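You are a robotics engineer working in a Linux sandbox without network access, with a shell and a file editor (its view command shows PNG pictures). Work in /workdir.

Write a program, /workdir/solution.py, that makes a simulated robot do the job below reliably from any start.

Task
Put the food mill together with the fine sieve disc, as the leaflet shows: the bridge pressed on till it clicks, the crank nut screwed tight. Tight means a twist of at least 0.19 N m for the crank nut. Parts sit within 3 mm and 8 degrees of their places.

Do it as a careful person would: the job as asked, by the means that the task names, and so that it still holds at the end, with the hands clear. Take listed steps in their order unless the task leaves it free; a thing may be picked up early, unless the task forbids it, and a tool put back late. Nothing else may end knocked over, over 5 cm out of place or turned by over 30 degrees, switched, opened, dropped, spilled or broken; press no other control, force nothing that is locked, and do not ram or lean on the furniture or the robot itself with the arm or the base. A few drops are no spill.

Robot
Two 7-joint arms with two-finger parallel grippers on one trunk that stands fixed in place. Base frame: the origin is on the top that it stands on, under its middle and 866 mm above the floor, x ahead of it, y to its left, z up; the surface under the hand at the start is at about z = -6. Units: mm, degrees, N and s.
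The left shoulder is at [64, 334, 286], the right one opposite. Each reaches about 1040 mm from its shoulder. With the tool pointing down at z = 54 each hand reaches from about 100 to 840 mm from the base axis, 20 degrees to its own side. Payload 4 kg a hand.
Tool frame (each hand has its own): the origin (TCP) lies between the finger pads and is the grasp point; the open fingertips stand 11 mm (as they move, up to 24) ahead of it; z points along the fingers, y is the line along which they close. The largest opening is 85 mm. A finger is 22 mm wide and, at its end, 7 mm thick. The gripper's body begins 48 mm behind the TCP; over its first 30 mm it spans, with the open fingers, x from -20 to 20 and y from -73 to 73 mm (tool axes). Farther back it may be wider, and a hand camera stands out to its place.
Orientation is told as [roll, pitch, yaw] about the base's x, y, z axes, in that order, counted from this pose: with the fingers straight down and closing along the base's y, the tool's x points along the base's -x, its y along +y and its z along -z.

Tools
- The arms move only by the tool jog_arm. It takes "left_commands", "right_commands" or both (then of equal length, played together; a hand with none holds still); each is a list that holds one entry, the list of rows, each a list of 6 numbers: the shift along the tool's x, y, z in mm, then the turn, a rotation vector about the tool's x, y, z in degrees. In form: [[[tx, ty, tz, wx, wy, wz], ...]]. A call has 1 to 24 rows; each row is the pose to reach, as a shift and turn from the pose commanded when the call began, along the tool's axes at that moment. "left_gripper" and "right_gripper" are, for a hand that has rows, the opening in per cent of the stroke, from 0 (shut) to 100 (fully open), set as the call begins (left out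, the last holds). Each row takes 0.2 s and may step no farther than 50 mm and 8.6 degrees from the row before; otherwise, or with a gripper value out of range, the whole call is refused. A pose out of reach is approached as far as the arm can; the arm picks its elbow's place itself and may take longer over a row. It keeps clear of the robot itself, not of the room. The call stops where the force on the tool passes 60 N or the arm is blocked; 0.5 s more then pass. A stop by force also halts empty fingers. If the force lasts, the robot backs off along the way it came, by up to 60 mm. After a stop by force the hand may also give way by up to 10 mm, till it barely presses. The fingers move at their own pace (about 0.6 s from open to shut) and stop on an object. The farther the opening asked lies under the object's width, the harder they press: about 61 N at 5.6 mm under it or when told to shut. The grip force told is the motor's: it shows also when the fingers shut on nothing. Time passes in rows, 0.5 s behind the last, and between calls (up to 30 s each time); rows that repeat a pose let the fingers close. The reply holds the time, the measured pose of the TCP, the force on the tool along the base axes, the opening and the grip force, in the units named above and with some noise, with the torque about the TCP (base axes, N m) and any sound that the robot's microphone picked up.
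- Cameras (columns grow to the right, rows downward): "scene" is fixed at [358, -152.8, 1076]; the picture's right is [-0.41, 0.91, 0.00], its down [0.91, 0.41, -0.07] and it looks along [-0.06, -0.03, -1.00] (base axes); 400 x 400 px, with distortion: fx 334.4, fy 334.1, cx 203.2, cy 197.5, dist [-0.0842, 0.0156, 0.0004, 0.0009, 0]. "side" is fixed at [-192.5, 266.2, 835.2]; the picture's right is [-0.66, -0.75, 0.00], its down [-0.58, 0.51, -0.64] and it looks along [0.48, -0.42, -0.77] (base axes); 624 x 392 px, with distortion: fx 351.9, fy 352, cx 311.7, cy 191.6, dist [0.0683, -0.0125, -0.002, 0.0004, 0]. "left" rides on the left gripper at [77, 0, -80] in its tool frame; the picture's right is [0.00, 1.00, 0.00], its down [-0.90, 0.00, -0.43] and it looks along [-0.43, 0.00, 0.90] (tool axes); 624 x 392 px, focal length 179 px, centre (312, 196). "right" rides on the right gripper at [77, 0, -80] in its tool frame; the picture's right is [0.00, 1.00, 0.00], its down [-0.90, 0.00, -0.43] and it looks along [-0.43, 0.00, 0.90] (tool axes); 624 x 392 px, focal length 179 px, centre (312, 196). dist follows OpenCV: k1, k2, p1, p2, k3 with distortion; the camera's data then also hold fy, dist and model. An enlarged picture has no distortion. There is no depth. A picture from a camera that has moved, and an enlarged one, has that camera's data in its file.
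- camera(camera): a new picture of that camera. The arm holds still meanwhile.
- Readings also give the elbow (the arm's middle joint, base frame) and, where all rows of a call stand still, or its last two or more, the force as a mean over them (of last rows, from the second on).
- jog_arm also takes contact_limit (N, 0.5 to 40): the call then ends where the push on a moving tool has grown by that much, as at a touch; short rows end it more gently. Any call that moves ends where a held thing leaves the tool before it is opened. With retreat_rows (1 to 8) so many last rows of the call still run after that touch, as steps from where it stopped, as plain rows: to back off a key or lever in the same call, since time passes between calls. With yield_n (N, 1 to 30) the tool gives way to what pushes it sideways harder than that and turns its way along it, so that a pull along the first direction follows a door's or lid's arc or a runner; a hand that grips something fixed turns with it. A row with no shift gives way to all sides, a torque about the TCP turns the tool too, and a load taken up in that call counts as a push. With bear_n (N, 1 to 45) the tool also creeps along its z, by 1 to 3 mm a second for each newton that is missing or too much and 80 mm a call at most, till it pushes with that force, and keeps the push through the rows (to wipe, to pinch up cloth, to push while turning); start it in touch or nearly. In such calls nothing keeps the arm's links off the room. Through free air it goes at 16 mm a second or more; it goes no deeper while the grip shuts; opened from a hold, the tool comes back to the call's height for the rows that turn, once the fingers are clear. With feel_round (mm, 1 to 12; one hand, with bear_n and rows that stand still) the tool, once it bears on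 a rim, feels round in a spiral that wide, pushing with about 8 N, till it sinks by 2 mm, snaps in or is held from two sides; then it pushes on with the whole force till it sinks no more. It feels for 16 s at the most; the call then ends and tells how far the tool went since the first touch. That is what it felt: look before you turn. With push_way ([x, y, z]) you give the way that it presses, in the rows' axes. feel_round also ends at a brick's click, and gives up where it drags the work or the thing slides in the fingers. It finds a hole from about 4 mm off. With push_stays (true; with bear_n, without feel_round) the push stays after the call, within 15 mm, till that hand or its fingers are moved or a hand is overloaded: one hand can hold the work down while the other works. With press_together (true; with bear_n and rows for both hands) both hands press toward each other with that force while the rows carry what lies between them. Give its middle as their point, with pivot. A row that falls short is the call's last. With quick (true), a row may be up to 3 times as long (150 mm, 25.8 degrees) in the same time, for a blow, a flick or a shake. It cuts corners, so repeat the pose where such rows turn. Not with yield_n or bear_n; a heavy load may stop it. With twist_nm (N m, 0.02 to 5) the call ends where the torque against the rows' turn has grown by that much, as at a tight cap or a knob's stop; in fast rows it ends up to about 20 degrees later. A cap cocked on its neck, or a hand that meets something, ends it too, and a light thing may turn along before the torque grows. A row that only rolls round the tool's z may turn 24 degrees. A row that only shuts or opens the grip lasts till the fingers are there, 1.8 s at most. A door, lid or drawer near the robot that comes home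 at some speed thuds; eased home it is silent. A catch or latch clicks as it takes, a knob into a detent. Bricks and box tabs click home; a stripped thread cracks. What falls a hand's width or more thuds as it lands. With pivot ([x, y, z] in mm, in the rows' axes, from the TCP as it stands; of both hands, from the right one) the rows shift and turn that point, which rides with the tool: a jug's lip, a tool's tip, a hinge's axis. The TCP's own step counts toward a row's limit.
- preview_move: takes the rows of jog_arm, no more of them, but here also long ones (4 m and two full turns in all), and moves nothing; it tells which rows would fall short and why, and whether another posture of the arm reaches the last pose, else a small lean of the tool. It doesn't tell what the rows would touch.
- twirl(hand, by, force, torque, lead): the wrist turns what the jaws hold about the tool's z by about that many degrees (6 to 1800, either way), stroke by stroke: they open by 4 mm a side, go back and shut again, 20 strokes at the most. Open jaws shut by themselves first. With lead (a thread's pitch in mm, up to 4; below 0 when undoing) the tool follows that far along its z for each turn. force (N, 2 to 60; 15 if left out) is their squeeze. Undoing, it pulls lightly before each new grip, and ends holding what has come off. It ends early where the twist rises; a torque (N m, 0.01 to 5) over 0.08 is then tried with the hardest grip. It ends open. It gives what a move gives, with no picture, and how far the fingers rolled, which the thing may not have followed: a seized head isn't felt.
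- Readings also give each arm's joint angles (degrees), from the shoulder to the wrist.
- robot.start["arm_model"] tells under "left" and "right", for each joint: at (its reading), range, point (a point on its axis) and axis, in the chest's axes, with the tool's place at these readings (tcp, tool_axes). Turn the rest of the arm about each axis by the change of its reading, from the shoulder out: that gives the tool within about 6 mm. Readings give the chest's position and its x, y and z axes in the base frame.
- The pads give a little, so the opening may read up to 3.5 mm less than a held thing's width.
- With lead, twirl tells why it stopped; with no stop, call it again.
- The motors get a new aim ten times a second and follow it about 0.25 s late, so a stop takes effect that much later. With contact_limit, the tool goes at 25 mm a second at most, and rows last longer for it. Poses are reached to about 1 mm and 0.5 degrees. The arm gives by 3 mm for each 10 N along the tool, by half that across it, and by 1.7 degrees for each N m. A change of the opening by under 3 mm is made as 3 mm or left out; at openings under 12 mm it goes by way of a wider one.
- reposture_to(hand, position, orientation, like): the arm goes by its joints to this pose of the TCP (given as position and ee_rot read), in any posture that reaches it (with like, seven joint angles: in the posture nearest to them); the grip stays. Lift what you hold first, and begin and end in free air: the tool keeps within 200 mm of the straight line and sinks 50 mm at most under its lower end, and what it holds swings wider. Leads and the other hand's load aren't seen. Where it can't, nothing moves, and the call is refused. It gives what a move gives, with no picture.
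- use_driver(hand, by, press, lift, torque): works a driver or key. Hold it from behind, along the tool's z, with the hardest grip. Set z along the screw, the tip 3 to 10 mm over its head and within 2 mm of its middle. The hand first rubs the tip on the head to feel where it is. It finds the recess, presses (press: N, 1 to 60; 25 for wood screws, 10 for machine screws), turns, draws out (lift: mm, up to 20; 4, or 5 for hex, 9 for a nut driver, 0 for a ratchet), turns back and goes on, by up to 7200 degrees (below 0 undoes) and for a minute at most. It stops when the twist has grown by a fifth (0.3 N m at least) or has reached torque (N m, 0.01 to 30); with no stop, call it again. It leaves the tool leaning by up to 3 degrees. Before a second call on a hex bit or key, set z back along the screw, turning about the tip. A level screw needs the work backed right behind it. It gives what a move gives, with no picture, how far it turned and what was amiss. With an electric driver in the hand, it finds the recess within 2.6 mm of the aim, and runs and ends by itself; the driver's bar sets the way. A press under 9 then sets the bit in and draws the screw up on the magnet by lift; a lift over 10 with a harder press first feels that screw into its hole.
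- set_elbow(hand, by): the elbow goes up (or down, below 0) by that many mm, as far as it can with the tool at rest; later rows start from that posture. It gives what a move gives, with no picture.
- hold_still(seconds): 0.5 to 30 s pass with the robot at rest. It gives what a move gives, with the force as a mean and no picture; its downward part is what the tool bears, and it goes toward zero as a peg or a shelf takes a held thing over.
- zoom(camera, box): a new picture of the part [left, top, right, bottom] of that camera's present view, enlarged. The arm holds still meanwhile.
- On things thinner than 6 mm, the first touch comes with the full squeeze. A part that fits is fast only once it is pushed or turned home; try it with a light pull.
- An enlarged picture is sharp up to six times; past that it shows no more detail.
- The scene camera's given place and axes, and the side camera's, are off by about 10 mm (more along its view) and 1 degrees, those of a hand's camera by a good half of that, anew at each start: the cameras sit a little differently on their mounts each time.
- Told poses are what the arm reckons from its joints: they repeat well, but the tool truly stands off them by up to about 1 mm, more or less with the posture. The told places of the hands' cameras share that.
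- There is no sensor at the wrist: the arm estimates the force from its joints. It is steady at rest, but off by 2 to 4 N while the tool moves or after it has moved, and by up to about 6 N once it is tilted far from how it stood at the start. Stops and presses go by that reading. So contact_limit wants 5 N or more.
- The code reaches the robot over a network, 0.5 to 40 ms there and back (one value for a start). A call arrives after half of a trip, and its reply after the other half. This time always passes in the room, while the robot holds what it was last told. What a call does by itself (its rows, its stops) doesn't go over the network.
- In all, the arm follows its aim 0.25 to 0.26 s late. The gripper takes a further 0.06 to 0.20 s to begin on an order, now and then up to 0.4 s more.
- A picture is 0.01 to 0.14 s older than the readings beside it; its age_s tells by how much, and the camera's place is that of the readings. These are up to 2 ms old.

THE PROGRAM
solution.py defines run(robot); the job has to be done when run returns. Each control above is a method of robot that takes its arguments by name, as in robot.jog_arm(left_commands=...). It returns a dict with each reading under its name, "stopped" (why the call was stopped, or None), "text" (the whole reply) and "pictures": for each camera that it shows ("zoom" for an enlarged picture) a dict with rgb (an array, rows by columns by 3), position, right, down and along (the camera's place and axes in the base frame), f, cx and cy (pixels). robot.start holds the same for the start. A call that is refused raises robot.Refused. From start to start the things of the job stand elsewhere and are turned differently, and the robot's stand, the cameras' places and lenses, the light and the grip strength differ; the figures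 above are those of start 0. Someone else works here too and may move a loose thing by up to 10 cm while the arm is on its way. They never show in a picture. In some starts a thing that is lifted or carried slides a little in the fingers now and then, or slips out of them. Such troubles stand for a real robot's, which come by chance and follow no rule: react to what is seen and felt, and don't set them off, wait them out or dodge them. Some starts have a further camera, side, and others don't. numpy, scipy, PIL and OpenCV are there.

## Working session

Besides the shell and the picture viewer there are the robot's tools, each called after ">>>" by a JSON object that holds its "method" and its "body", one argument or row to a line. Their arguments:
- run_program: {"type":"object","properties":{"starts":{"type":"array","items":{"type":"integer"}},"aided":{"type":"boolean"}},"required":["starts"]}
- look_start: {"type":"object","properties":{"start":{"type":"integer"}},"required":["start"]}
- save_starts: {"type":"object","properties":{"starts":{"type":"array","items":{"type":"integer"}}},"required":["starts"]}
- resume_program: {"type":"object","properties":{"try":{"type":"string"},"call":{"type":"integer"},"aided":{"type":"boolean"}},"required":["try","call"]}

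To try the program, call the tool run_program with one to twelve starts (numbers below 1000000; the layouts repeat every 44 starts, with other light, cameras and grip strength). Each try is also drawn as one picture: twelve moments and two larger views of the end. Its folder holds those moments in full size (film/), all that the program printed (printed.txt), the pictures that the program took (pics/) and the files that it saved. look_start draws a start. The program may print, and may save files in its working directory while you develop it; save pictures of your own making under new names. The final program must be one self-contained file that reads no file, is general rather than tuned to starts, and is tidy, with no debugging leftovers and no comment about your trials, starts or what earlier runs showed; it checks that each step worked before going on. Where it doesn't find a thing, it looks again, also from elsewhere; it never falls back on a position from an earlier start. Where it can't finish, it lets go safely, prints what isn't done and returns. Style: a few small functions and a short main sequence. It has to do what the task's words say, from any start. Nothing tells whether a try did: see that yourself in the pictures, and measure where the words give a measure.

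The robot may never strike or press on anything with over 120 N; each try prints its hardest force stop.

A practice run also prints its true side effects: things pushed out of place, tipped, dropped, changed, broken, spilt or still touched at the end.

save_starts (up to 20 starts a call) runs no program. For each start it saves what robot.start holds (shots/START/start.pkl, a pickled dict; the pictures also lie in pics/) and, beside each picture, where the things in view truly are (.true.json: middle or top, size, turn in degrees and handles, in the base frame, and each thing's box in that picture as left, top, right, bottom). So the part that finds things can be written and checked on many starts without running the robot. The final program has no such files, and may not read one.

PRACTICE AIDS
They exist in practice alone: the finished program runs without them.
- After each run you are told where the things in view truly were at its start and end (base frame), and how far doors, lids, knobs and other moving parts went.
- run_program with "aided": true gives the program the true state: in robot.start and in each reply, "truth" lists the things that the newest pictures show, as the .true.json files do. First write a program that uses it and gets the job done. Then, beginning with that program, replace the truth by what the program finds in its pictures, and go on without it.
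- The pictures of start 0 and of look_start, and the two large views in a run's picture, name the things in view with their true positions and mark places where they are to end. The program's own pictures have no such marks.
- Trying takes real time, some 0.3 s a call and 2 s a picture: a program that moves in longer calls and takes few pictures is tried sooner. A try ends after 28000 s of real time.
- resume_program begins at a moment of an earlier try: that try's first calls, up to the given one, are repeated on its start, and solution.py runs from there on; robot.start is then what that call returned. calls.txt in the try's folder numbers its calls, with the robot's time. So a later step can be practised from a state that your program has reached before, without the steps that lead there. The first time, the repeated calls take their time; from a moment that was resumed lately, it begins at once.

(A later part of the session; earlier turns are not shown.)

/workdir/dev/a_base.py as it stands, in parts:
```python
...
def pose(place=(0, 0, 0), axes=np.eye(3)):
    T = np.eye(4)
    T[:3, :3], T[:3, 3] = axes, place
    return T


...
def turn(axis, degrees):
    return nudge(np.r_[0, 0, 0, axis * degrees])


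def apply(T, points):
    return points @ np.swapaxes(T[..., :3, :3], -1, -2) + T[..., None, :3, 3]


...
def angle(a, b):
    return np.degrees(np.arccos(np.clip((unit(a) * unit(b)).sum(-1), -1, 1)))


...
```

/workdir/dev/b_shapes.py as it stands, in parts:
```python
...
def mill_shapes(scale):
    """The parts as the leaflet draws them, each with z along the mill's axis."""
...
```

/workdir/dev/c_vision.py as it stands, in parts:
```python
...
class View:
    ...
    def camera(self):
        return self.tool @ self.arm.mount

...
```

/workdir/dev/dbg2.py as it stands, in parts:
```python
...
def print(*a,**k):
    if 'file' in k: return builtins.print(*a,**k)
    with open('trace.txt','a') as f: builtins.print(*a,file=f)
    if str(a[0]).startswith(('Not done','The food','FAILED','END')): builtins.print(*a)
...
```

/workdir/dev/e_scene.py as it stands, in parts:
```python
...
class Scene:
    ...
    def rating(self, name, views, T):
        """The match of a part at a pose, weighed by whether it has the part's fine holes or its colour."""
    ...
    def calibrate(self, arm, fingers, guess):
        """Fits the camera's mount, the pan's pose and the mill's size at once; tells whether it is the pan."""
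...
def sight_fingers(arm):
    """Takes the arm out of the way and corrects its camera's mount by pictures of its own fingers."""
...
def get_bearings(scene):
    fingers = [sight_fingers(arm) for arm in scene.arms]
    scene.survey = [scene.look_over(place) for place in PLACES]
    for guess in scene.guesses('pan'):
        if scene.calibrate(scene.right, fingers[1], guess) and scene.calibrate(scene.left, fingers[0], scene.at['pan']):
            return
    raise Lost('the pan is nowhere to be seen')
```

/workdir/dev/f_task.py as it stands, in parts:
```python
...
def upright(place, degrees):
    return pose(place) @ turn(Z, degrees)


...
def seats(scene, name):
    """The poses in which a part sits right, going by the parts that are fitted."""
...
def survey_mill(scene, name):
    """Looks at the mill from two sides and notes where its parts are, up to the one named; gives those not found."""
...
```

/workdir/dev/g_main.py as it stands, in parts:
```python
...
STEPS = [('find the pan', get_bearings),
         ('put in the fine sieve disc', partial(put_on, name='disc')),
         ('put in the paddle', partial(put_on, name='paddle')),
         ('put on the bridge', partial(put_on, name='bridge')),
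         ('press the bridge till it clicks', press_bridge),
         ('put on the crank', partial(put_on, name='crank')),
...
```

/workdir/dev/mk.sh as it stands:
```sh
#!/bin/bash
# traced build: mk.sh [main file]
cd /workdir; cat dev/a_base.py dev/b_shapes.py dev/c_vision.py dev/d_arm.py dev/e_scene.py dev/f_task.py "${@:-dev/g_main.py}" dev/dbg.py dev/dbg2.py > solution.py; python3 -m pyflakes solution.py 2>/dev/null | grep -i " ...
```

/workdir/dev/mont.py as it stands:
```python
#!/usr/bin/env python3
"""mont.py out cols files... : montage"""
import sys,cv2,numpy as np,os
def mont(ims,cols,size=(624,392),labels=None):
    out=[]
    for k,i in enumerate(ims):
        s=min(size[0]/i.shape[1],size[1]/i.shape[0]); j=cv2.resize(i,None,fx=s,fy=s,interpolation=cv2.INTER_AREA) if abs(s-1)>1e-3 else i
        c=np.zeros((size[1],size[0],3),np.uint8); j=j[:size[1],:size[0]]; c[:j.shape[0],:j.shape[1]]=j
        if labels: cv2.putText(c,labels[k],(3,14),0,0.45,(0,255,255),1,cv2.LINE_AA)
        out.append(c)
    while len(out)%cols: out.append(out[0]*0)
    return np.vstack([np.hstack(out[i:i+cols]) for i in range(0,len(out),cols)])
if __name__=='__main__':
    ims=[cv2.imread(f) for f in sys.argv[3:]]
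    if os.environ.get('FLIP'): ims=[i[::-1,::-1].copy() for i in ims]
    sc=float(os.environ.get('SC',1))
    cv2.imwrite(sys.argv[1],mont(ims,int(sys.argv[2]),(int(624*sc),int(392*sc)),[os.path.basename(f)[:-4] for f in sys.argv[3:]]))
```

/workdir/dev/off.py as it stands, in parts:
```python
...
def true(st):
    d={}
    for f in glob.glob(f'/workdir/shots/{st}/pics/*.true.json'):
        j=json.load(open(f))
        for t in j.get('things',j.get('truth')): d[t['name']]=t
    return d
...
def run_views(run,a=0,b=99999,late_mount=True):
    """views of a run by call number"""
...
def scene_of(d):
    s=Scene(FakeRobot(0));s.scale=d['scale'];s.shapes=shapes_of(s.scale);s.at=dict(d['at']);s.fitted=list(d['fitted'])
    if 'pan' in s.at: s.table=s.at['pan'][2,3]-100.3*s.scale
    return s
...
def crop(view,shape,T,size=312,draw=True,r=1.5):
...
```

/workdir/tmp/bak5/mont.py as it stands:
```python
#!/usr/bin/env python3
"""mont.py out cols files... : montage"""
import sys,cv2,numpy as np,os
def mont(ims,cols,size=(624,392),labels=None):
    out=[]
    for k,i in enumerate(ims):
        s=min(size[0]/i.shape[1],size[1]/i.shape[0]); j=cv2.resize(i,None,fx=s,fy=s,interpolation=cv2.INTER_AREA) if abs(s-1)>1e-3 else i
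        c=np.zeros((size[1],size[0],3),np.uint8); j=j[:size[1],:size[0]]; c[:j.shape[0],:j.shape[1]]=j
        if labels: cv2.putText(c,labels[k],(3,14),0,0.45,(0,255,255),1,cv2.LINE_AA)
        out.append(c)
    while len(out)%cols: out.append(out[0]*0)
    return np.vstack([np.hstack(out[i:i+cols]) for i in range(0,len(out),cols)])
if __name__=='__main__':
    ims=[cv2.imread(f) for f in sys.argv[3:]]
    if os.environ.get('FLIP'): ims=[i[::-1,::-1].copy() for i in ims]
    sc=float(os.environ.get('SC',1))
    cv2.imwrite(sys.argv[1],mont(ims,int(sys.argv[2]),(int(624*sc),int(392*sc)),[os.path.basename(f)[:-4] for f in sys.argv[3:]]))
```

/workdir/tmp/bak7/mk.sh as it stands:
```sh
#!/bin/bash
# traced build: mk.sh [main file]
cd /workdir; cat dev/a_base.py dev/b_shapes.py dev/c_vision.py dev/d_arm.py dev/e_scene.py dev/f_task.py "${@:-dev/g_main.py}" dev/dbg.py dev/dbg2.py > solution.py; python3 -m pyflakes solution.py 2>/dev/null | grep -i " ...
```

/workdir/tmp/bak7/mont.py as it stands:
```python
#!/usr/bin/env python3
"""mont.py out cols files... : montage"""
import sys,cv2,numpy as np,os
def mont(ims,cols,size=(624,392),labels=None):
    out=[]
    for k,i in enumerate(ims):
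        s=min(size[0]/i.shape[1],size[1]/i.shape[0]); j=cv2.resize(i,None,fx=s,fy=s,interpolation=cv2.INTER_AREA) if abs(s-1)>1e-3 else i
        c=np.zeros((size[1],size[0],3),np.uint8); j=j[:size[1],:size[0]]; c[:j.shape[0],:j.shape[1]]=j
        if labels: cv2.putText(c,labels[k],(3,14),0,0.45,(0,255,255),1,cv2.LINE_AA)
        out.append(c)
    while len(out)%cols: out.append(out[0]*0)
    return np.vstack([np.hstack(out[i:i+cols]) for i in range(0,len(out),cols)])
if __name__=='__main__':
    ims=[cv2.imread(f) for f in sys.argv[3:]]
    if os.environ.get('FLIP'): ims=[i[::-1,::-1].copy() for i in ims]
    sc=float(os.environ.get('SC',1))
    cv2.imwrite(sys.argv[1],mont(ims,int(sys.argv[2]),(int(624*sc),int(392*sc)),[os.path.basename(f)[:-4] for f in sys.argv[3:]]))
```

View /workdir/tmp/126.png

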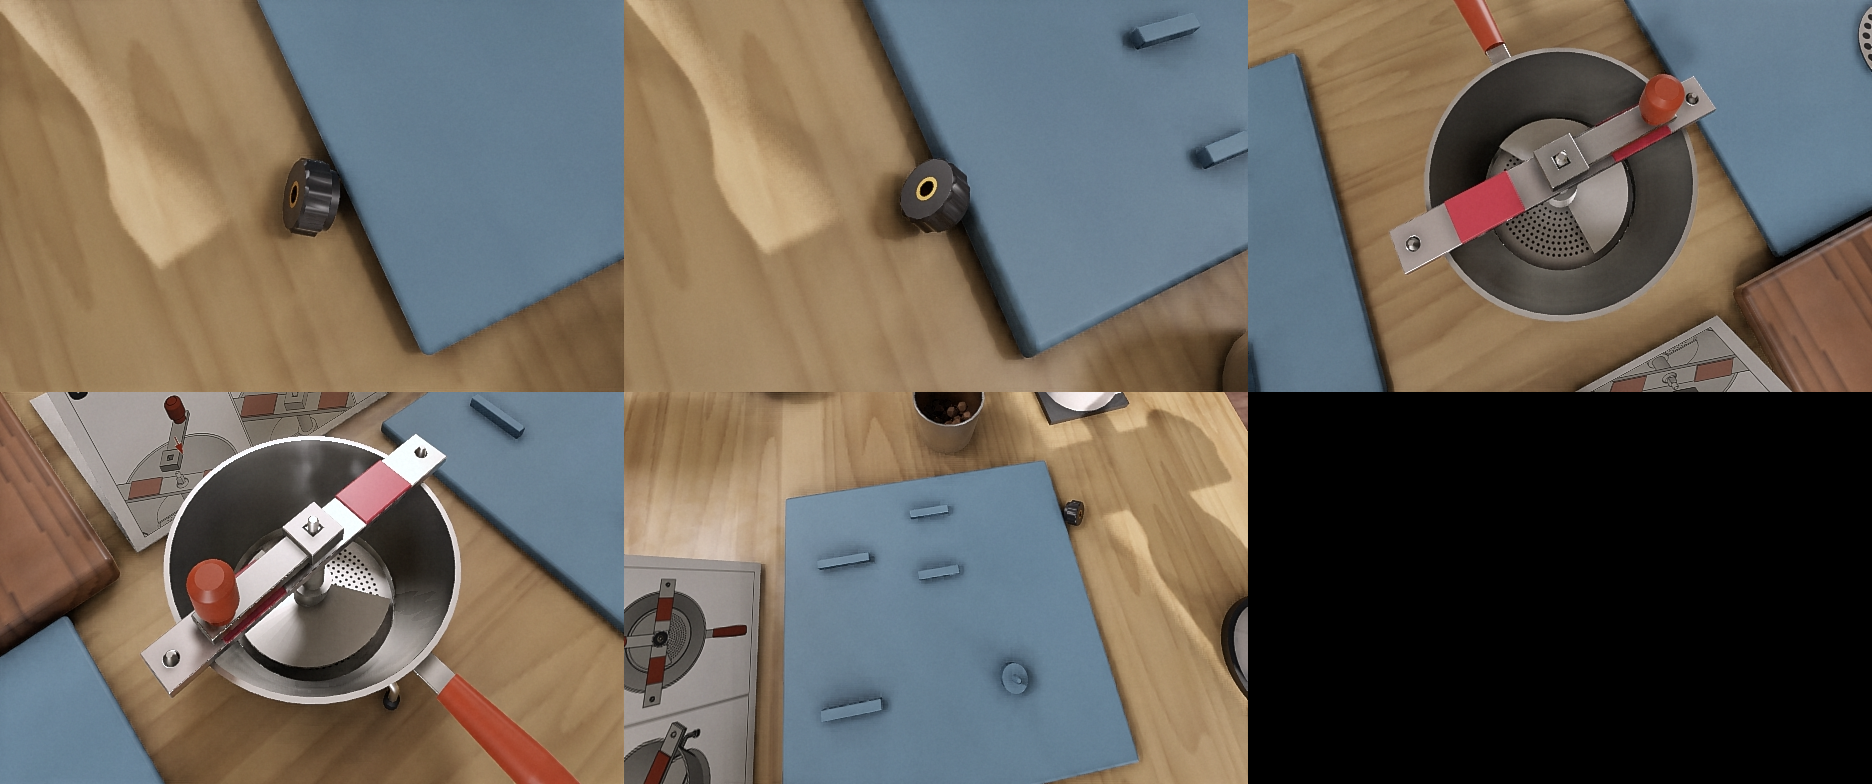

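View /workdir/tmp/113.png

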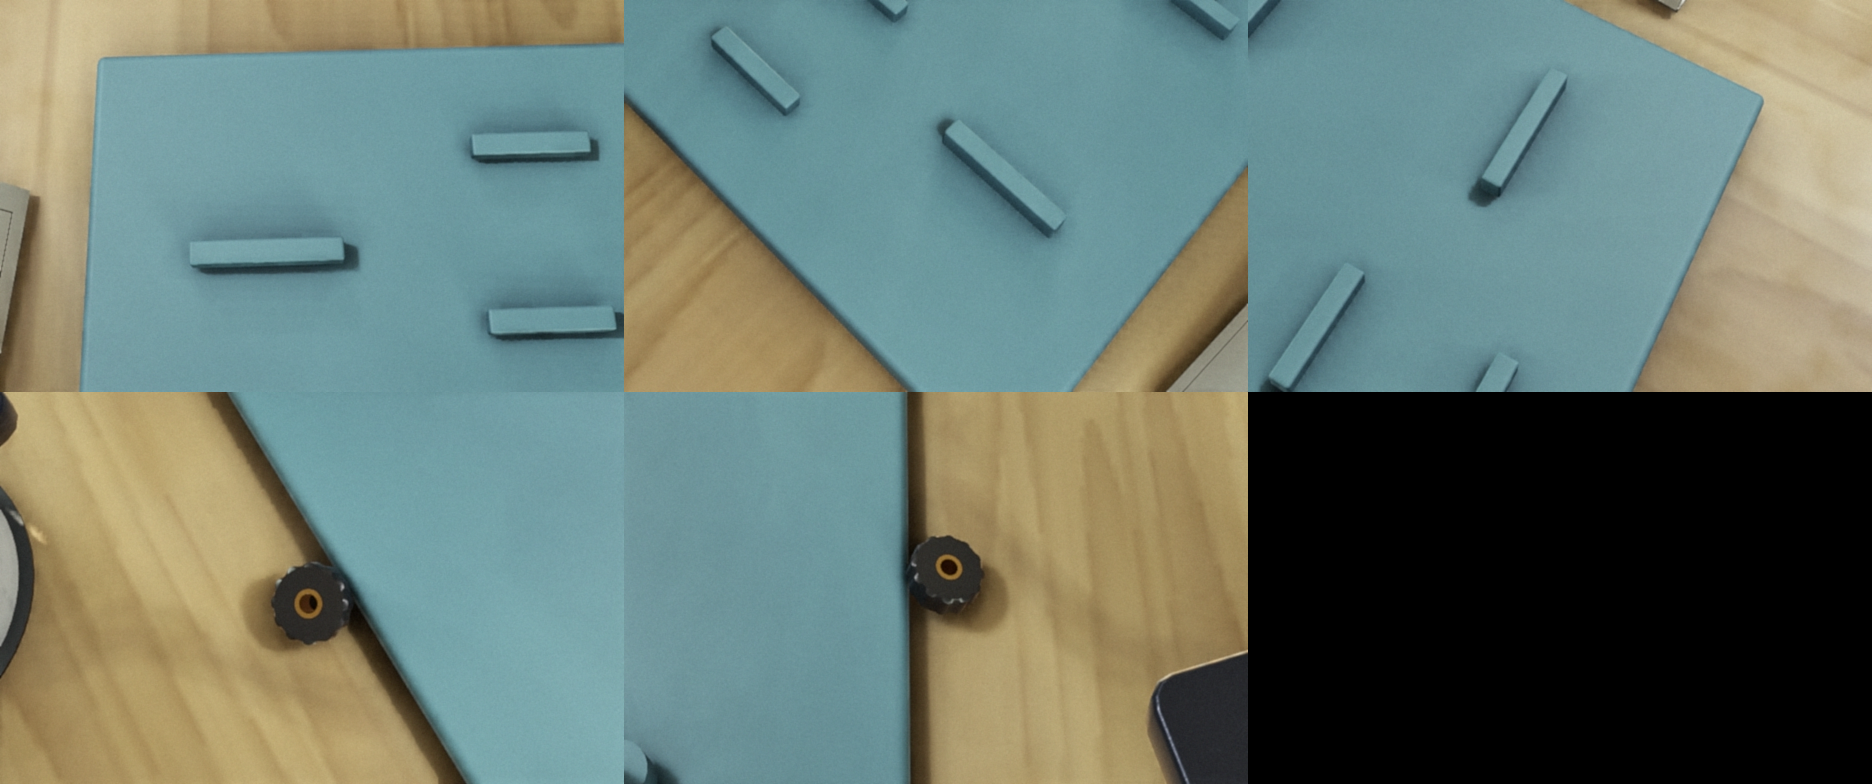

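```bash
cd /workdir && cat > tmp/cold.py <<'E'

def cold(scene):
    get_bearings(scene)
    for name in ('disc','paddle','bridge','crank'):
        scene.at[name]=seats(scene,name)[0]; scene.fitted.append(name)
    survey_mill(scene,'bridge'); survey_mill(scene,'crank')
import os
STEPS[:6]=[('cold',cold)]
del STEPS[2:]
_attempt=attempt
def attempt(scene,title,step): return _attempt(scene,title,step,2)
E
bash dev/mk.sh dev/g_main.py tmp/cold.py
python3 - <<'E'
exec(open('/workdir/dev/off.py').read())
for st in range(44):
    t=true(st); n=t.get('crank nut'); b=t.get('food mill right board')
    if n is None: print(st,None); continue
    BT=pose((*b['centre'][:2],0))@turn(Z,b['yaw']);BS=np.array(b['size'][:2])
    p=(inv(BT)@np.r_[n['centre'],1])[:2]
    print(st,n['centre'],n.get('tilt'),n['size'],'edge %.0f'%(abs(p)-BS/2).max())
E
grep -n zoom runs/039_start126/calls.txt | awk '{printf "%s(%s) ",$1,$2}' | sed 's/[0-9]*://g' | cut -c600-1500
```

```text
0 [261.0, -474.0, 13.0] 0 [27.0, 27.0, 13.0] edge -7
1 [224.0, -256.0, 18.0] 0 [27.0, 27.0, 13.0] edge -11
2 [218.0, -376.0, 4.0] 0 [28.0, 28.0, 14.0] edge 17
3 [197.0, -97.0, 18.0] 0 [26.0, 26.0, 13.0] edge -20
4 [107.0, -181.0, 5.0] 0 [28.0, 28.0, 14.0] edge 16
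5 [131.0, -112.0, 5.0] 0 [27.0, 27.0, 13.0] edge 30
6 [218.0, -303.0, 12.0] 0 [27.0, 27.0, 13.0] edge -17
7 [207.0, -93.0, 10.0] 90 [26.0, 26.0, 13.0] edge 9
8 [268.0, -98.0, 9.0] 0 [27.0, 27.0, 13.0] edge -55
9 [149.0, -120.0, -2.0] 0 [26.0, 26.0, 13.0] edge 63
10 [118.0, -215.0, 6.0] 0 [28.0, 28.0, 14.0] edge 27
11 [165.0, -133.0, 15.0] 0 [27.0, 27.0, 14.0] edge -9
12 [183.0, -236.0, 15.0] 0 [26.0, 26.0, 13.0] edge -24
13 [243.0, -130.0, 18.0] 0 [28.0, 28.0, 14.0] edge -61
14 [250.0, -244.0, 11.0] 0 [27.0, 27.0, 13.0] edge -39
15 [202.0, -127.0, 11.0] 0 [26.0, 26.0, 13.0] edge -22
16 [176.0, -200.0, -3.0] 0 [27.0, 27.0, 13.0] edge 18
17 [242.0, -299.0, 9.0] 45 [27.0, 27.0, 13.0] edge 11
18 [117.0, -209.0, 5.0] 43 [27.0, 27.0, 13.0] edge 12
19 [173.0, -168.0, 13.0] 0 [26.0, 26.0, 13.0] edge -35
20 [171.0, -300.0, -2.0] 0 [27.0, 27.0, 14.0] edge 18
21 [79.0, -147.0, -2.0] 0 [26.0, 26.0, 13.0] edge 56
22 [247.0, -315.0, 16.0] 0 [27.0, 27.0, 14.0] edge -59
23 [205.0, -149.0, 10.0] 0 [26.0, 26.0, 13.0] edge -7
24 [205.0, -266.0, 11.0] 0 [27.0, 27.0, 13.0] edge -41
25 [104.0, -110.0, 4.0] 0 [28.0, 28.0, 14.0] edge 17
26 [101.0, -196.0, 15.0] 0 [26.0, 26.0, 13.0] edge -3
27 [217.0, -397.0, 5.0] 0 [28.0, 28.0, 14.0] edge 45
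28 [213.0, -214.0, 16.0] 0 [27.0, 27.0, 13.0] edge -30
29 [215.0, -350.0, 13.0] 0 [27.0, 27.0, 13.0] edge -24
30 [251.0, -146.0, 16.0] 0 [27.0, 27.0, 14.0] edge -21
31 [141.0, -134.0, 1.0] 0 [26.0, 26.0, 13.0] edge 45
32 [156.0, -199.0, 2.0] 0 [28.0, 28.0, 14.0] edge 39
33 [111.0, -161.0, 1.0] 0 [26.0, 26.0, 13.0] edge 41
34 [240.0, -297.0, 16.0] 0 [27.0, 27.0, 13.0] edge -24
35 [202.0, -324.0, 3.0] 57 [27.0, 27.0, 13.0] edge 14
36 [275.0, -430.0, 1.0] 0 [27.0, 27.0, 14.0] edge 25
37 [162.0, -203.0, 6.0] 90 [28.0, 28.0, 14.0] edge 18
38 [133.0, -181.0, -2.0] 0 [26.0, 26.0, 13.0] edge 14
39 [118.0, -192.0, 9.0] 49 [27.0, 27.0, 13.0] edge 12
40 [187.0, -86.0, 6.0] 20 [27.0, 27.0, 14.0] edge 13
41 [288.0, -303.0, 9.0] 0 [27.0, 27.0, 14.0] edge -24
42 [330.0, -362.0, 15.0] 0 [27.0, 27.0, 14.0] edge -51
43 [189.0, -123.0, 17.0] 0 [28.0, 28.0, 14.0] edge -57
6) 245(573.1) 246(573.8) 248(576.8) 249(577.1) 262(595.6) 266(602.3) 269(608.2) 275(625.0) 280(639.1) 283(662.8) 286(667.7) 290(674.6) 301(713.8) 306(747.2) 310(753.9) 313(760.1) 316(765.0) 320(772.2) 326(789.5) 331(822.3) 335(829.0) 338(836.6) 341(841.5) 345(848.8) 351(864.6) 356(897.5) 360(904.1) 363(912.3) 366(917.5) 370(924.8) 376(941.2) 381(973.7) 385(980.4) 388(986.8) 391(991.8) 395(999.2) 401(1014.2) 406(1046.5) 410(1053.2) 413(1061.2) 416(1066.2) 420(1073.5) 426(1088.6) 431(1121.9) 435(1128.5) 438(1135.0) 441(1140.2) 445(1147.6) 451(1163.2) 456(1196.4) 460(1203.1) 463(1209.3) 466(1214.3) 470(1221.5) 476(1236.6) 481(1269.6) 485(1276.3) 488(1282.7) 491(1287.6) 495(1294.9) 501(1313.0) 506(1346.1) 510(1352.8) 513(1360.6) 516(1365.5) 520(1372.9) 526(1389.4) 531(1421.1) 535(1427.8) 538(1434.1) 541(1439.2) 545(1446.4) 551(1461.7) 556(1494.1) 560(1500.9) 563(1508.6) 566(1513.3) 570(1520.6
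```

>>> {"method": "resume_program", "body": {
  "try": "039_start126",
  "call": 326
}}

```text
start 126: the program crashed; ended at 789 s after 0 calls; force stops 0; side effects: none; picture: runs/040_start126/film.png
truly, at the start (base frame, mm): food mill pan middle [332.0, 159.0, 44.0], turned -92.0 degrees; fine sieve disc middle [233.0, 417.0, 18.0], turned -58.0 degrees; mill paddle middle [319.0, -92.0, 44.0], turned 78.0 degrees; mill crank middle [284.0, -179.0, 32.0], turned -96.0 degrees; mill bridge middle [377.0, -126.0, 17.0], turned -96.0 degrees; crank nut middle [136.0, -174.0, 3.0], turned 61.0 degrees; nutcracker lever middle [681.0, 273.0, 217.0], turned to -0.0 degrees (shut 0.0, open 62.0); nutcracker middle [647.0, 276.0, 32.0], turned -96.0 degrees; food mill leaflet middle [569.0, -8.0, 124.0], turned -96.0 degrees; citrus press lever middle [711.0, 521.0, 338.0], turned to -0.0 degrees (shut 0.0, open 65.0); food mill left board middle [348.0, 423.0, -3.0], turned -96.0 degrees; coarse sieve disc middle [419.0, 473.0, 18.0], turned -96.0 degrees; food mill right board middle [295.0, -118.0, 12.0], turned -96.0 degrees; citrus press middle [670.0, 525.0, 93.0], turned -96.0 degrees; nut mill crank middle [680.0, -139.0, 88.0], turned to 0.0 degrees (shut 0.0, open 360.0); hazelnut cup middle [227.0, -319.0, 29.0], turned -126.0 degrees
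truly, at the end (base frame, mm): food mill pan middle [332.0, 159.0, 44.0], turned -92.0 degrees; fine sieve disc middle [375.0, 158.0, 33.0], turned 139.0 degrees; mill paddle middle [375.0, 168.0, 68.0], turned -1.0 degrees; mill crank middle [375.0, 188.0, 115.0], turned 88.0 degrees; mill bridge middle [375.0, 158.0, 90.0], turned 88.0 degrees; crank nut middle [136.0, -174.0, 3.0], turned 61.0 degrees; oat cup middle [211.0, -479.0, 29.0], turned -126.0 degrees; muesli bowl middle [411.0, -464.0, 19.0], turned 84.0 degrees; hazelnut cup middle [227.0, -319.0, 29.0], turned -126.0 degrees; oat flaker crank middle [642.0, -517.0, 88.0], turned to 0.0 degrees (shut 0.0, open 360.0); food mill right board middle [295.0, -118.0, 12.0], turned -96.0 degrees
truly, parts that move: nutcracker lever turns from 0 (shut) to 62 (open) degrees: -0 at the start, -0 to -0 on the way, -0 at the end; citrus press lever turns from 0 (shut) to 65 (open) degrees: -0 at the start, -0 to -0 on the way, -0 at the end; nut mill crank turns from 0 (shut) to 360 (open) degrees: 0 at the start, 0 to 0 on the way, 0 at the end; oat flaker crank turns from 0 (shut) to 360 (open) degrees: 0 at the start, 0 to 0 on the way, 0 at the end
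Traceback (most recent call last):
  File "solution.py", line 1396, in run
    t0=time.process_time(); _run(Count(robot)); print('cpu %.0f'%(time.process_time()-t0))
                            ~~~~^^^^^^^^^^^^^^
  File "solution.py", line 1263, in run
    scene, to_do = Scene(robot), list(STEPS)
                   ~~~~~^^^^^^^
  File "solution.py", line 1341, in g
    r=f(*a,**k)
  File "solution.py", line 639, in __init__
    self.arms = self.left, self.right = Arm(robot, 'left'), Arm(robot, 'right')
                                        ~~~^^^^^^^^^^^^^^^
  File "solution.py", line 460, in __init__
    self.lens = robot.start['pictures'][side]
                ~~~~~~~~~~~~~~~~~~~~~~~^^^^^^
KeyError: 'left'
```

>>> {"method": "resume_program", "body": {
  "try": "039_start113",
  "call": 406
}}

```text
start 113: the program crashed; ended at 904 s after 0 calls; force stops 0; side effects: none; picture: runs/041_start113/film.png
truly, at the start (base frame, mm): food mill pan middle [354.0, 102.0, 53.0], turned -104.0 degrees; fine sieve disc middle [297.0, 290.0, 25.0], turned 162.0 degrees; mill paddle middle [279.0, -82.0, 53.0], turned -40.0 degrees; mill crank middle [250.0, -201.0, 39.0], turned -104.0 degrees; mill bridge middle [355.0, -165.0, 23.0], turned -104.0 degrees; crank nut middle [107.0, -114.0, 8.0], turned -151.0 degrees; food mill leaflet middle [579.0, -101.0, 130.0], turned -110.0 degrees; food mill right board middle [269.0, -144.0, 17.0], turned -104.0 degrees; nutcracker lever middle [720.0, 169.0, 199.0], turned to -0.0 degrees (shut 0.0, open 62.0); hazelnut cup middle [189.0, -350.0, 35.0], turned -134.0 degrees; food mill left board middle [420.0, 366.0, 3.0], turned -104.0 degrees
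truly, at the end (base frame, mm): food mill pan middle [354.0, 102.0, 53.0], turned -104.0 degrees; fine sieve disc middle [398.0, 91.0, 41.0], turned 50.0 degrees; mill paddle middle [398.0, 103.0, 78.0], turned 0.0 degrees; mill crank middle [397.0, 123.0, 128.0], turned 90.0 degrees; mill bridge middle [398.0, 91.0, 101.0], turned 75.0 degrees; crank nut middle [107.0, -114.0, 8.0], turned -151.0 degrees; hazelnut cup middle [189.0, -350.0, 35.0], turned -134.0 degrees; food mill right board middle [269.0, -144.0, 17.0], turned -104.0 degrees; juice glass middle [409.0, 568.0, 40.0], turned 76.0 degrees; oat cup middle [149.0, -505.0, 35.0], turned -134.0 degrees; muesli bowl middle [350.0, -521.0, 24.0], turned 76.0 degrees; food mill leaflet middle [579.0, -101.0, 130.0], turned -110.0 degrees; raclette pan middle [378.0, 783.0, 9.0], turned -14.0 degrees; coarse sieve disc middle [492.0, 403.0, 25.0], turned -104.0 degrees; food mill left board middle [420.0, 366.0, 3.0], turned -104.0 degrees; raclette pan middle [472.0, 759.0, 9.0], turned -14.0 degrees
truly, parts that move: nutcracker lever turns from 0 (shut) to 62 (open) degrees: -0 at the start, -0 to -0 on the way, -0 at the end; oat flaker crank turns from 0 (shut) to 360 (open) degrees: 0 at the start, 0 to 0 on the way, 0 at the end; citrus press lever turns from 0 (shut) to 65 (open) degrees: -0 at the start, -0 to -0 on the way, -0 at the end
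Traceback (most recent call last):
  File "solution.py", line 1396, in run
    t0=time.process_time(); _run(Count(robot)); print('cpu %.0f'%(time.process_time()-t0))
                            ~~~~^^^^^^^^^^^^^^
  File "solution.py", line 1263, in run
    scene, to_do = Scene(robot), list(STEPS)
                   ~~~~~^^^^^^^
  File "solution.py", line 1341, in g
    r=f(*a,**k)
  File "solution.py", line 639, in __init__
    self.arms = self.left, self.right = Arm(robot, 'left'), Arm(robot, 'right')
                                        ~~~^^^^^^^^^^^^^^^
  File "solution.py", line 460, in __init__
    self.lens = robot.start['pictures'][side]
                ~~~~~~~~~~~~~~~~~~~~~~~^^^^^^
KeyError: 'left'
```

```bash
cd /workdir && cat >> tmp/cold.py <<'E'
_run0=run
def run(robot):
    st=robot.hold_still(seconds=0.5); st['pictures']={}
    for k in ('left','right'): st['pictures'].update(robot.camera(camera=k)['pictures'])
    robot.start=st; _run0(robot)
E
bash dev/mk.sh dev/g_main.py tmp/cold.py
```

```text
(no output)
```

>>> {"method": "resume_program", "body": {
  "try": "039_start126",
  "call": 326
}}

```text
start 126: the program ran to its end; ended at 1416 s after 205 calls; force stops 0; side effects: none; picture: runs/042_start126/film.png
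truly, at the start (base frame, mm): food mill pan middle [332.0, 159.0, 44.0], turned -92.0 degrees; fine sieve disc middle [233.0, 417.0, 18.0], turned -58.0 degrees; mill paddle middle [319.0, -92.0, 44.0], turned 78.0 degrees; mill crank middle [284.0, -179.0, 32.0], turned -96.0 degrees; mill bridge middle [377.0, -126.0, 17.0], turned -96.0 degrees; crank nut middle [136.0, -174.0, 3.0], turned 61.0 degrees; nutcracker lever middle [681.0, 273.0, 217.0], turned to -0.0 degrees (shut 0.0, open 62.0); nutcracker middle [647.0, 276.0, 32.0], turned -96.0 degrees; food mill leaflet middle [569.0, -8.0, 124.0], turned -96.0 degrees; citrus press lever middle [711.0, 521.0, 338.0], turned to -0.0 degrees (shut 0.0, open 65.0); food mill left board middle [348.0, 423.0, -3.0], turned -96.0 degrees; coarse sieve disc middle [419.0, 473.0, 18.0], turned -96.0 degrees; food mill right board middle [295.0, -118.0, 12.0], turned -96.0 degrees; citrus press middle [670.0, 525.0, 93.0], turned -96.0 degrees; nut mill crank middle [680.0, -139.0, 88.0], turned to 0.0 degrees (shut 0.0, open 360.0); hazelnut cup middle [227.0, -319.0, 29.0], turned -126.0 degrees
truly, at the end (base frame, mm): food mill pan middle [332.0, 159.0, 44.0], turned -92.0 degrees; fine sieve disc middle [375.0, 158.0, 33.0], turned 139.0 degrees; mill paddle middle [375.0, 168.0, 68.0], turned -1.0 degrees; mill crank middle [375.0, 188.0, 115.0], turned 88.0 degrees; mill bridge middle [375.0, 158.0, 90.0], turned 88.0 degrees; crank nut middle [136.0, -174.0, 3.0], turned 61.0 degrees; juice glass middle [308.0, 621.0, 35.0], turned 84.0 degrees; oat cup middle [211.0, -479.0, 29.0], turned -126.0 degrees; muesli bowl middle [411.0, -464.0, 19.0], turned 84.0 degrees; coarse sieve disc middle [419.0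, 473.0, 18.0], turned -96.0 degrees; citrus press lever middle [711.0, 521.0, 338.0], turned to -0.0 degrees (shut 0.0, open 65.0); food mill left board middle [348.0, 423.0, -3.0], turned -96.0 degrees; oat flaker crank middle [642.0, -517.0, 88.0], turned to 0.0 degrees (shut 0.0, open 360.0); hazelnut cup middle [227.0, -319.0, 29.0], turned -126.0 degrees
truly, parts that move: nutcracker lever turns from 0 (shut) to 62 (open) degrees: -0 at the start, -0 to -0 on the way, -0 at the end; citrus press lever turns from 0 (shut) to 65 (open) degrees: -0 at the start, -0 to -0 on the way, -0 at the end; nut mill crank turns from 0 (shut) to 360 (open) degrees: 0 at the start, 0 to 0 on the way, 0 at the end; oat flaker crank turns from 0 (shut) to 360 (open) degrees: 0 at the start, 0 to 0 on the way, 0 at the end
Not done: put on the crank nut
```

>>> {"method": "resume_program", "body": {
  "try": "039_start113",
  "call": 406
}}

```text
start 113: the program ran to its end; ended at 1604 s after 193 calls; force stops 0; side effects: none; picture: runs/043_start113/film.png
truly, at the start (base frame, mm): food mill pan middle [354.0, 102.0, 53.0], turned -104.0 degrees; fine sieve disc middle [297.0, 290.0, 25.0], turned 162.0 degrees; mill paddle middle [279.0, -82.0, 53.0], turned -40.0 degrees; mill crank middle [250.0, -201.0, 39.0], turned -104.0 degrees; mill bridge middle [355.0, -165.0, 23.0], turned -104.0 degrees; crank nut middle [107.0, -114.0, 8.0], turned -151.0 degrees; food mill leaflet middle [579.0, -101.0, 130.0], turned -110.0 degrees; food mill right board middle [269.0, -144.0, 17.0], turned -104.0 degrees; nutcracker lever middle [720.0, 169.0, 199.0], turned to -0.0 degrees (shut 0.0, open 62.0); hazelnut cup middle [189.0, -350.0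, 35.0], turned -134.0 degrees; food mill left board middle [420.0, 366.0, 3.0], turned -104.0 degrees
truly, at the end (base frame, mm): food mill pan middle [354.0, 102.0, 53.0], turned -104.0 degrees; fine sieve disc middle [398.0, 91.0, 41.0], turned 50.0 degrees; mill paddle middle [398.0, 103.0, 78.0], turned 0.0 degrees; mill crank middle [397.0, 123.0, 128.0], turned 90.0 degrees; mill bridge middle [398.0, 91.0, 101.0], turned 75.0 degrees; crank nut middle [107.0, -114.0, 8.0], turned -151.0 degrees; juice glass middle [409.0, 568.0, 40.0], turned 76.0 degrees; muesli bowl middle [350.0, -521.0, 24.0], turned 76.0 degrees; oat cup middle [149.0, -505.0, 35.0], turned -134.0 degrees; raclette pan middle [378.0, 783.0, 9.0], turned -14.0 degrees; hazelnut cup middle [189.0, -350.0, 35.0], turned -134.0 degrees; coarse sieve disc middle [492.0, 403.0, 25.0], turned -104.0 degrees; food mill left board middle [420.0, 366.0, 3.0], turned -104.0 degrees; raclette pan middle [472.0, 759.0, 9.0], turned -14.0 degrees; raclette cheese slice middle [280.0, 838.0, 6.0]
truly, parts that move: nutcracker lever turns from 0 (shut) to 62 (open) degrees: -0 at the start, -0 to -0 on the way, -0 at the end; oat flaker crank turns from 0 (shut) to 360 (open) degrees: 0 at the start, 0 to 0 on the way, 0 at the end; citrus press lever turns from 0 (shut) to 65 (open) degrees: -0 at the start, -0 to -0 on the way, -0 at the end; nut mill crank turns from 0 (shut) to 360 (open) degrees: 0 at the start, 0 to 0 on the way, 0 at the end
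Not done: cold; put on the crank nut
```

```bash
cd /workdir && grep -av "joints allow" runs/042_start126/trace.txt | cut -c1-220 | tail -32; echo; grep -av "joints allow" runs/043_start113/trace.txt | cut -c1-260 | tail -40
```

```text
   >>> [  790 #4] jog_arm  left hand out of reach, approached as far as the arm can: row 4 (row 4: the arm would meet the robot's body; short by 18.0 mm and 0.0 degrees)
[  857 #52] sightings [([373, 157, 79], 0.67)]
   fit [  909 #63] calibrate pan 0.44 [377.2 159.1  85.6] up[0.1 0. ] h-91.9 d [-1.3  3.7  6.4 -0.  -0.   0.3]
[  909 #63] calibrate right False scale 0.960 table 0.0 mount [-1.08 -2.05  7.81 -0.43  0.35  0.01]  [0.99 1.   1.  ]
[  933 #74] sightings []
[  976 #83] sightings []
[ 1018 #92] sightings []
[ 1086 #107] sightings [([377, 155, 89], 0.54)]
   fit [ 1147 #121] calibrate pan 0.45 [377.2 159.3  85.4] up[-0.  0.] h-92.0 d [-3.2 -0.8 -3.7  0.  -0.   0.6]
[ 1147 #121] calibrate right True scale 0.938 table -7.5 mount [-1.07 -1.67  7.53 -0.22  0.34 -0.01] [376.2 157.3  86.6] up[-0.  0.] h-92.3 [1.   1.   0.99]
   fit [ 1179 #135] calibrate pan 0.65 [373.9 157.8  86.3] up[-0.  0.] h-92.2 d [-0.4 -2.3 -0.3 -0.   0.   0.1]
[ 1179 #135] calibrate left True scale 0.936 table -7.1 mount [ 1.51  1.56  9.93  0.09 -0.69 -0.13] [373.9 157.8  86.8] up[-0.  0.] h-92.2 [1.   1.   0.98]
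   fit [ 1194 #142] review pan 0.92 [374.1 157.9  86.9] up[ 0. -0.] h-92.2 d [-0.1  0.3  0.2 -0.   0.  -0. ]
   fit [ 1194 #142] review paddle 0.90 [374.1 157.6  34.6] up[-0.5 -0.1] h-0.7 d [-0.1 -0.3  0.1  0.1 -0.5 -0.7]
   fit [ 1194 #142] review bridge 0.87 [374.1 158.   86.6] up[ 2.7 -0. ] h-92.3 d [-0.1 -0.1 -1.1 -2.7 -0.1 -0.1]
   fit [ 1207 #149] review pan 0.92 [374.1 158.   87. ] up[-0.  -0.1] h-92.1 d [-0.1 -0.1  0.1  0.   0.   0. ]
   fit [ 1207 #149] review crank 0.76 [374.5 157.6  96.2] up[-2.1  1.4] h88.3 d [-0.5 -0.4  0.3 -2.1  1.4 -1.7]
[ 1207 #149] STEP cold True
[ 1207 #149] sightings [([532, 67, -1], 0.83), ([140, -177, -1], 0.82), ([232, -325, -1], 0.81), ([210, -487, -1], 0.83)]
[ 1228 #159] measure nut False [1.01, -0.21, -0.2]
[ 1293 #174] measure nut True [0.49, 0.04, 0.37]
[ 1323 #177] TROUBLE no hand can take it as it lies ['run', 'run', 'attempt', 'attempt', 'put_on', 'choose']
put on the crank nut: no hand can take it as it lies
[ 1362 #192] measure nut True [0.33, -0.14, 0.24]
   fit [ 1399 #199] review pan 0.90 [374.  157.7  86.7] up[ 0.  -0.1] h-92.2 d [ 0.3 -0.  -0.3 -0.   0.  -0.1]
   fit [ 1399 #199] review crank 0.86 [373.8 157.   95. ] up[0.2 1.6] h88.7 d [-0.2  0.7 -0.9  2.3  0.3  0.4]
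[ 1406 #202] TROUBLE no hand can take it as it lies ['run', 'run', 'attempt', 'attempt', 'put_on', 'choose']
put on the crank nut: no hand can take it as it lies
[ 1406 #202] STEP put on the crank nut False
[ 1416 #205] STEP take the hands away True
Not done: put on the crank nut
cpu 366

[  972 #52] sightings [([397, 87, 103], 0.57)]
   fit [ 1023 #63] calibrate pan 0.42 [397.1  89.7  99.2] up[-0. -0.] h-104.3 d [-1.8 -0.5 -4.6 -0.  -0.  -0.1]
[ 1023 #63] calibrate right False scale 0.960 table 0.0 mount [ 2.36  7.47 -1.99  0.16 -0.14  0.34]  [0.99 0.99 0.99]
[ 1046 #74] sightings []
[ 1093 #84] sightings []
[ 1138 #94] sightings []
[ 1193 #107] sightings []
[ 1262 #123] sightings []
[ 1306 #132] sightings []
[ 1358 #144] sightings []
[ 1412 #156] sightings []
[ 1464 #167] sightings []
[ 1518 #180] sightings []
[ 1567 #190] sightings []
[ 1567 #190] TROUBLE the pan is nowhere to be seen ['run', 'run', 'run', 'attempt', 'attempt', 'cold', 'get_bearings']
cold: the pan is nowhere to be seen
[ 1567 #190] STEP cold False
[ 1604 #193] STEP take the hands away True
Not done: cold; put on the crank nut
cpu 593
```

```bash
cd /workdir && cat > tmp/b1.py <<'E'
exec(open('/workdir/dev/off.py').read())
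run='042_start126'
V=run_views(run,160,203); print([(k,v.d['by'][-5:-2]) for k,v in V.items()])
ims=[]
for a,b,c in ((160,174,177),(178,192,202)):
    T=V[c].d['at']['nut']; sc=scene_of(V[c].d); sh=sc.shapes['nut']
    print(T[:3]@(*sh.middle,1),T[:3,2],angle(T[:3,2],Z),apply(T,sh.corners)[:,2].min(),sc.table)
    vs=[v for k,v in V.items() if a<=k<=b]
    print(sc.rating('nut',vs,T))
    ims+=[crop(v,sh,T,300,r=2) for v in vs]
    for v in vs:
        rgb=v.rgb; w=v.wood; v.rgb=np.uint8(rgb*(0.4+0.6*w[...,None])); ims.append(crop(v,sh,T,300,False,r=3)); v.rgb=rgb
cv2.imwrite('tmp/a.png',mont(ims,6,(300,300)))
E
python3 tmp/b1.py
```

```text
[(162, ['measure', 'look', 'look']), (168, ['measure', 'look', 'look']), (174, ['measure', 'look', 'look']), (177, ['look_over', 'look', 'look']), (180, ['measure', 'look', 'look']), (186, ['measure', 'look', 'look']), (192, ['measure', 'look', 'look']), (195, ['survey_mill', 'look', 'look']), (199, ['survey_mill', 'look', 'look']), (202, ['look_over', 'look', 'look'])]
[ 135.8  -173.72    4.28] [-0.65  0.57  0.5 ] 59.69231868846315 -8.093380240190237 -6.860854092184638
0.8834399937393904
[ 135.41 -173.45    4.88] [-0.64  0.57  0.51] 59.29369250188897 -7.464978338885624 -7.137296355957105
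0.8505397840156582
```

View /workdir/tmp/a.png

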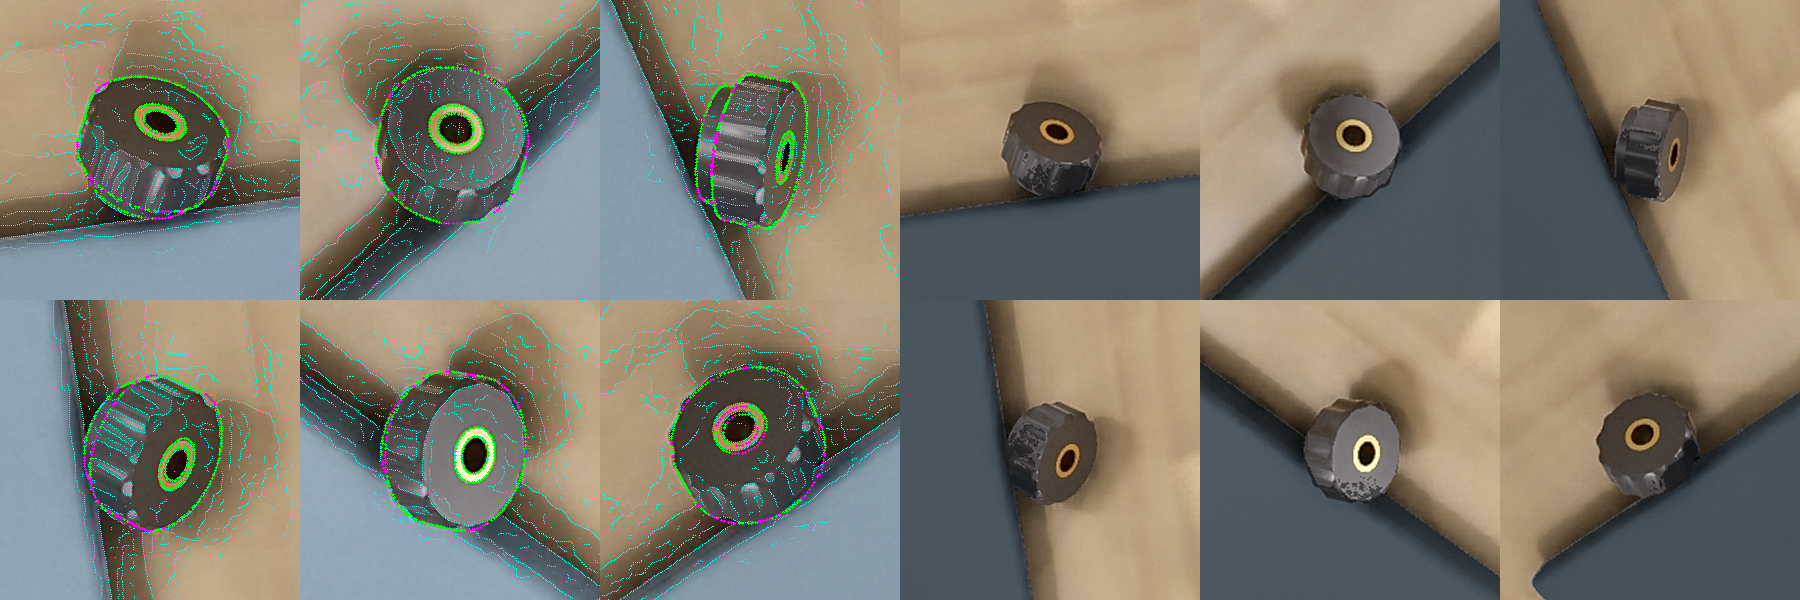

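```bash
cd /workdir && cat > dev/cold.py <<'E'
#!/usr/bin/env python3
"""cold.py X Y Z YAW SCALE STEP END [PATIENCE]: resume build without saved state (pan axis given)"""
import sys,subprocess
x,y,z,yaw,s,step,end=sys.argv[1:8];pat=sys.argv[8] if len(sys.argv)>8 else 14
fitted=[n for n in ['disc','paddle','bridge',None,'crank','nut'][:int(step)-1] if n]
open('/workdir/tmp/cold.py','w').write(f'''
def cold(scene):
    global match
    scene.focus=min(scene.arms,key=lambda a:a.tool[2,3]).tool[:3,3]
    fingers=[sight_fingers(arm) for arm in scene.arms]; m=match; match=lambda *a:m(*a)+.3
    scene.scale={s};scene.shapes=mill_shapes({s})
    scene.calibrate(scene.right,fingers[1],upright(({x},{y},{z}),{yaw})); scene.calibrate(scene.left,fingers[0],scene.at['pan']); match=m
    for name in {fitted}:
        scene.at[name]=seats(scene,name)[0]; scene.fitted.append(name)
    for name in {fitted[-2:]}: survey_mill(scene,name)
    import os
    for k,v in {__import__('os').environ.get('AT','{}')}.items(): scene.at[k]=pose(v)
STEPS[:]=[('cold',cold)]+STEPS[{step}:{end}]
_attempt=attempt
def attempt(scene,title,step): return _attempt(scene,title,step,{pat})
_run0=run
def run(robot):
    st=robot.hold_still(seconds=0.5); st['pictures']={{}}
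    for k in ('left','right'): st['pictures'].update(robot.camera(camera=k)['pictures'])
    robot.start=st; _run0(robot)
''')
subprocess.run('bash /workdir/dev/mk.sh dev/g_main.py $EXTRA tmp/cold.py',shell=True)
E
AT="{'nut':(107,-114,1)}" python3 dev/cold.py 398 91 98 -104.3 1.0 6 7 1
```

```text
(no output)
```

>>> {"method": "resume_program", "body": {
  "try": "039_start113",
  "call": 406
}}

```text
start 113: the program ran to its end; ended at 1129 s after 109 calls; force stops 0; side effects: none; picture: runs/044_start113/film.png
truly, at the start (base frame, mm): food mill pan middle [354.0, 102.0, 53.0], turned -104.0 degrees; fine sieve disc middle [297.0, 290.0, 25.0], turned 162.0 degrees; mill paddle middle [279.0, -82.0, 53.0], turned -40.0 degrees; mill crank middle [250.0, -201.0, 39.0], turned -104.0 degrees; mill bridge middle [355.0, -165.0, 23.0], turned -104.0 degrees; crank nut middle [107.0, -114.0, 8.0], turned -151.0 degrees; food mill leaflet middle [579.0, -101.0, 130.0], turned -110.0 degrees; food mill right board middle [269.0, -144.0, 17.0], turned -104.0 degrees; nutcracker lever middle [720.0, 169.0, 199.0], turned to -0.0 degrees (shut 0.0, open 62.0); hazelnut cup middle [189.0, -350.0, 35.0], turned -134.0 degrees; food mill left board middle [420.0, 366.0, 3.0], turned -104.0 degrees
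truly, at the end (base frame, mm): food mill pan middle [354.0, 102.0, 53.0], turned -104.0 degrees; fine sieve disc middle [398.0, 92.0, 41.0], turned 50.0 degrees; mill paddle middle [398.0, 104.0, 78.0], turned -1.0 degrees; mill crank middle [397.0, 124.0, 128.0], turned 90.0 degrees; mill bridge middle [398.0, 91.0, 101.0], turned 75.0 degrees; crank nut middle [398.0, 92.0, 131.0], turned -158.0 degrees; juice glass middle [409.0, 568.0, 40.0], turned 76.0 degrees; muesli bowl middle [350.0, -521.0, 24.0], turned 76.0 degrees; oat cup middle [149.0, -505.0, 35.0], turned -134.0 degrees; raclette pan middle [378.0, 783.0, 9.0], turned -14.0 degrees; hazelnut cup middle [189.0, -350.0, 35.0], turned -134.0 degrees; coarse sieve disc middle [492.0, 403.0, 25.0], turned -104.0 degrees; food mill left board middle [420.0, 366.0, 3.0], turned -104.0 degrees; raclette pan middle [472.0, 759.0, 9.0], turned -14.0 degrees; raclette cheese slice middle [280.0, 838.0, 6.0]
truly, parts that move: nutcracker lever turns from 0 (shut) to 62 (open) degrees: -0 at the start, -0 to -0 on the way, -0 at the end; oat flaker crank turns from 0 (shut) to 360 (open) degrees: 0 at the start, 0 to 0 on the way, 0 at the end
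The food mill is put together.
```

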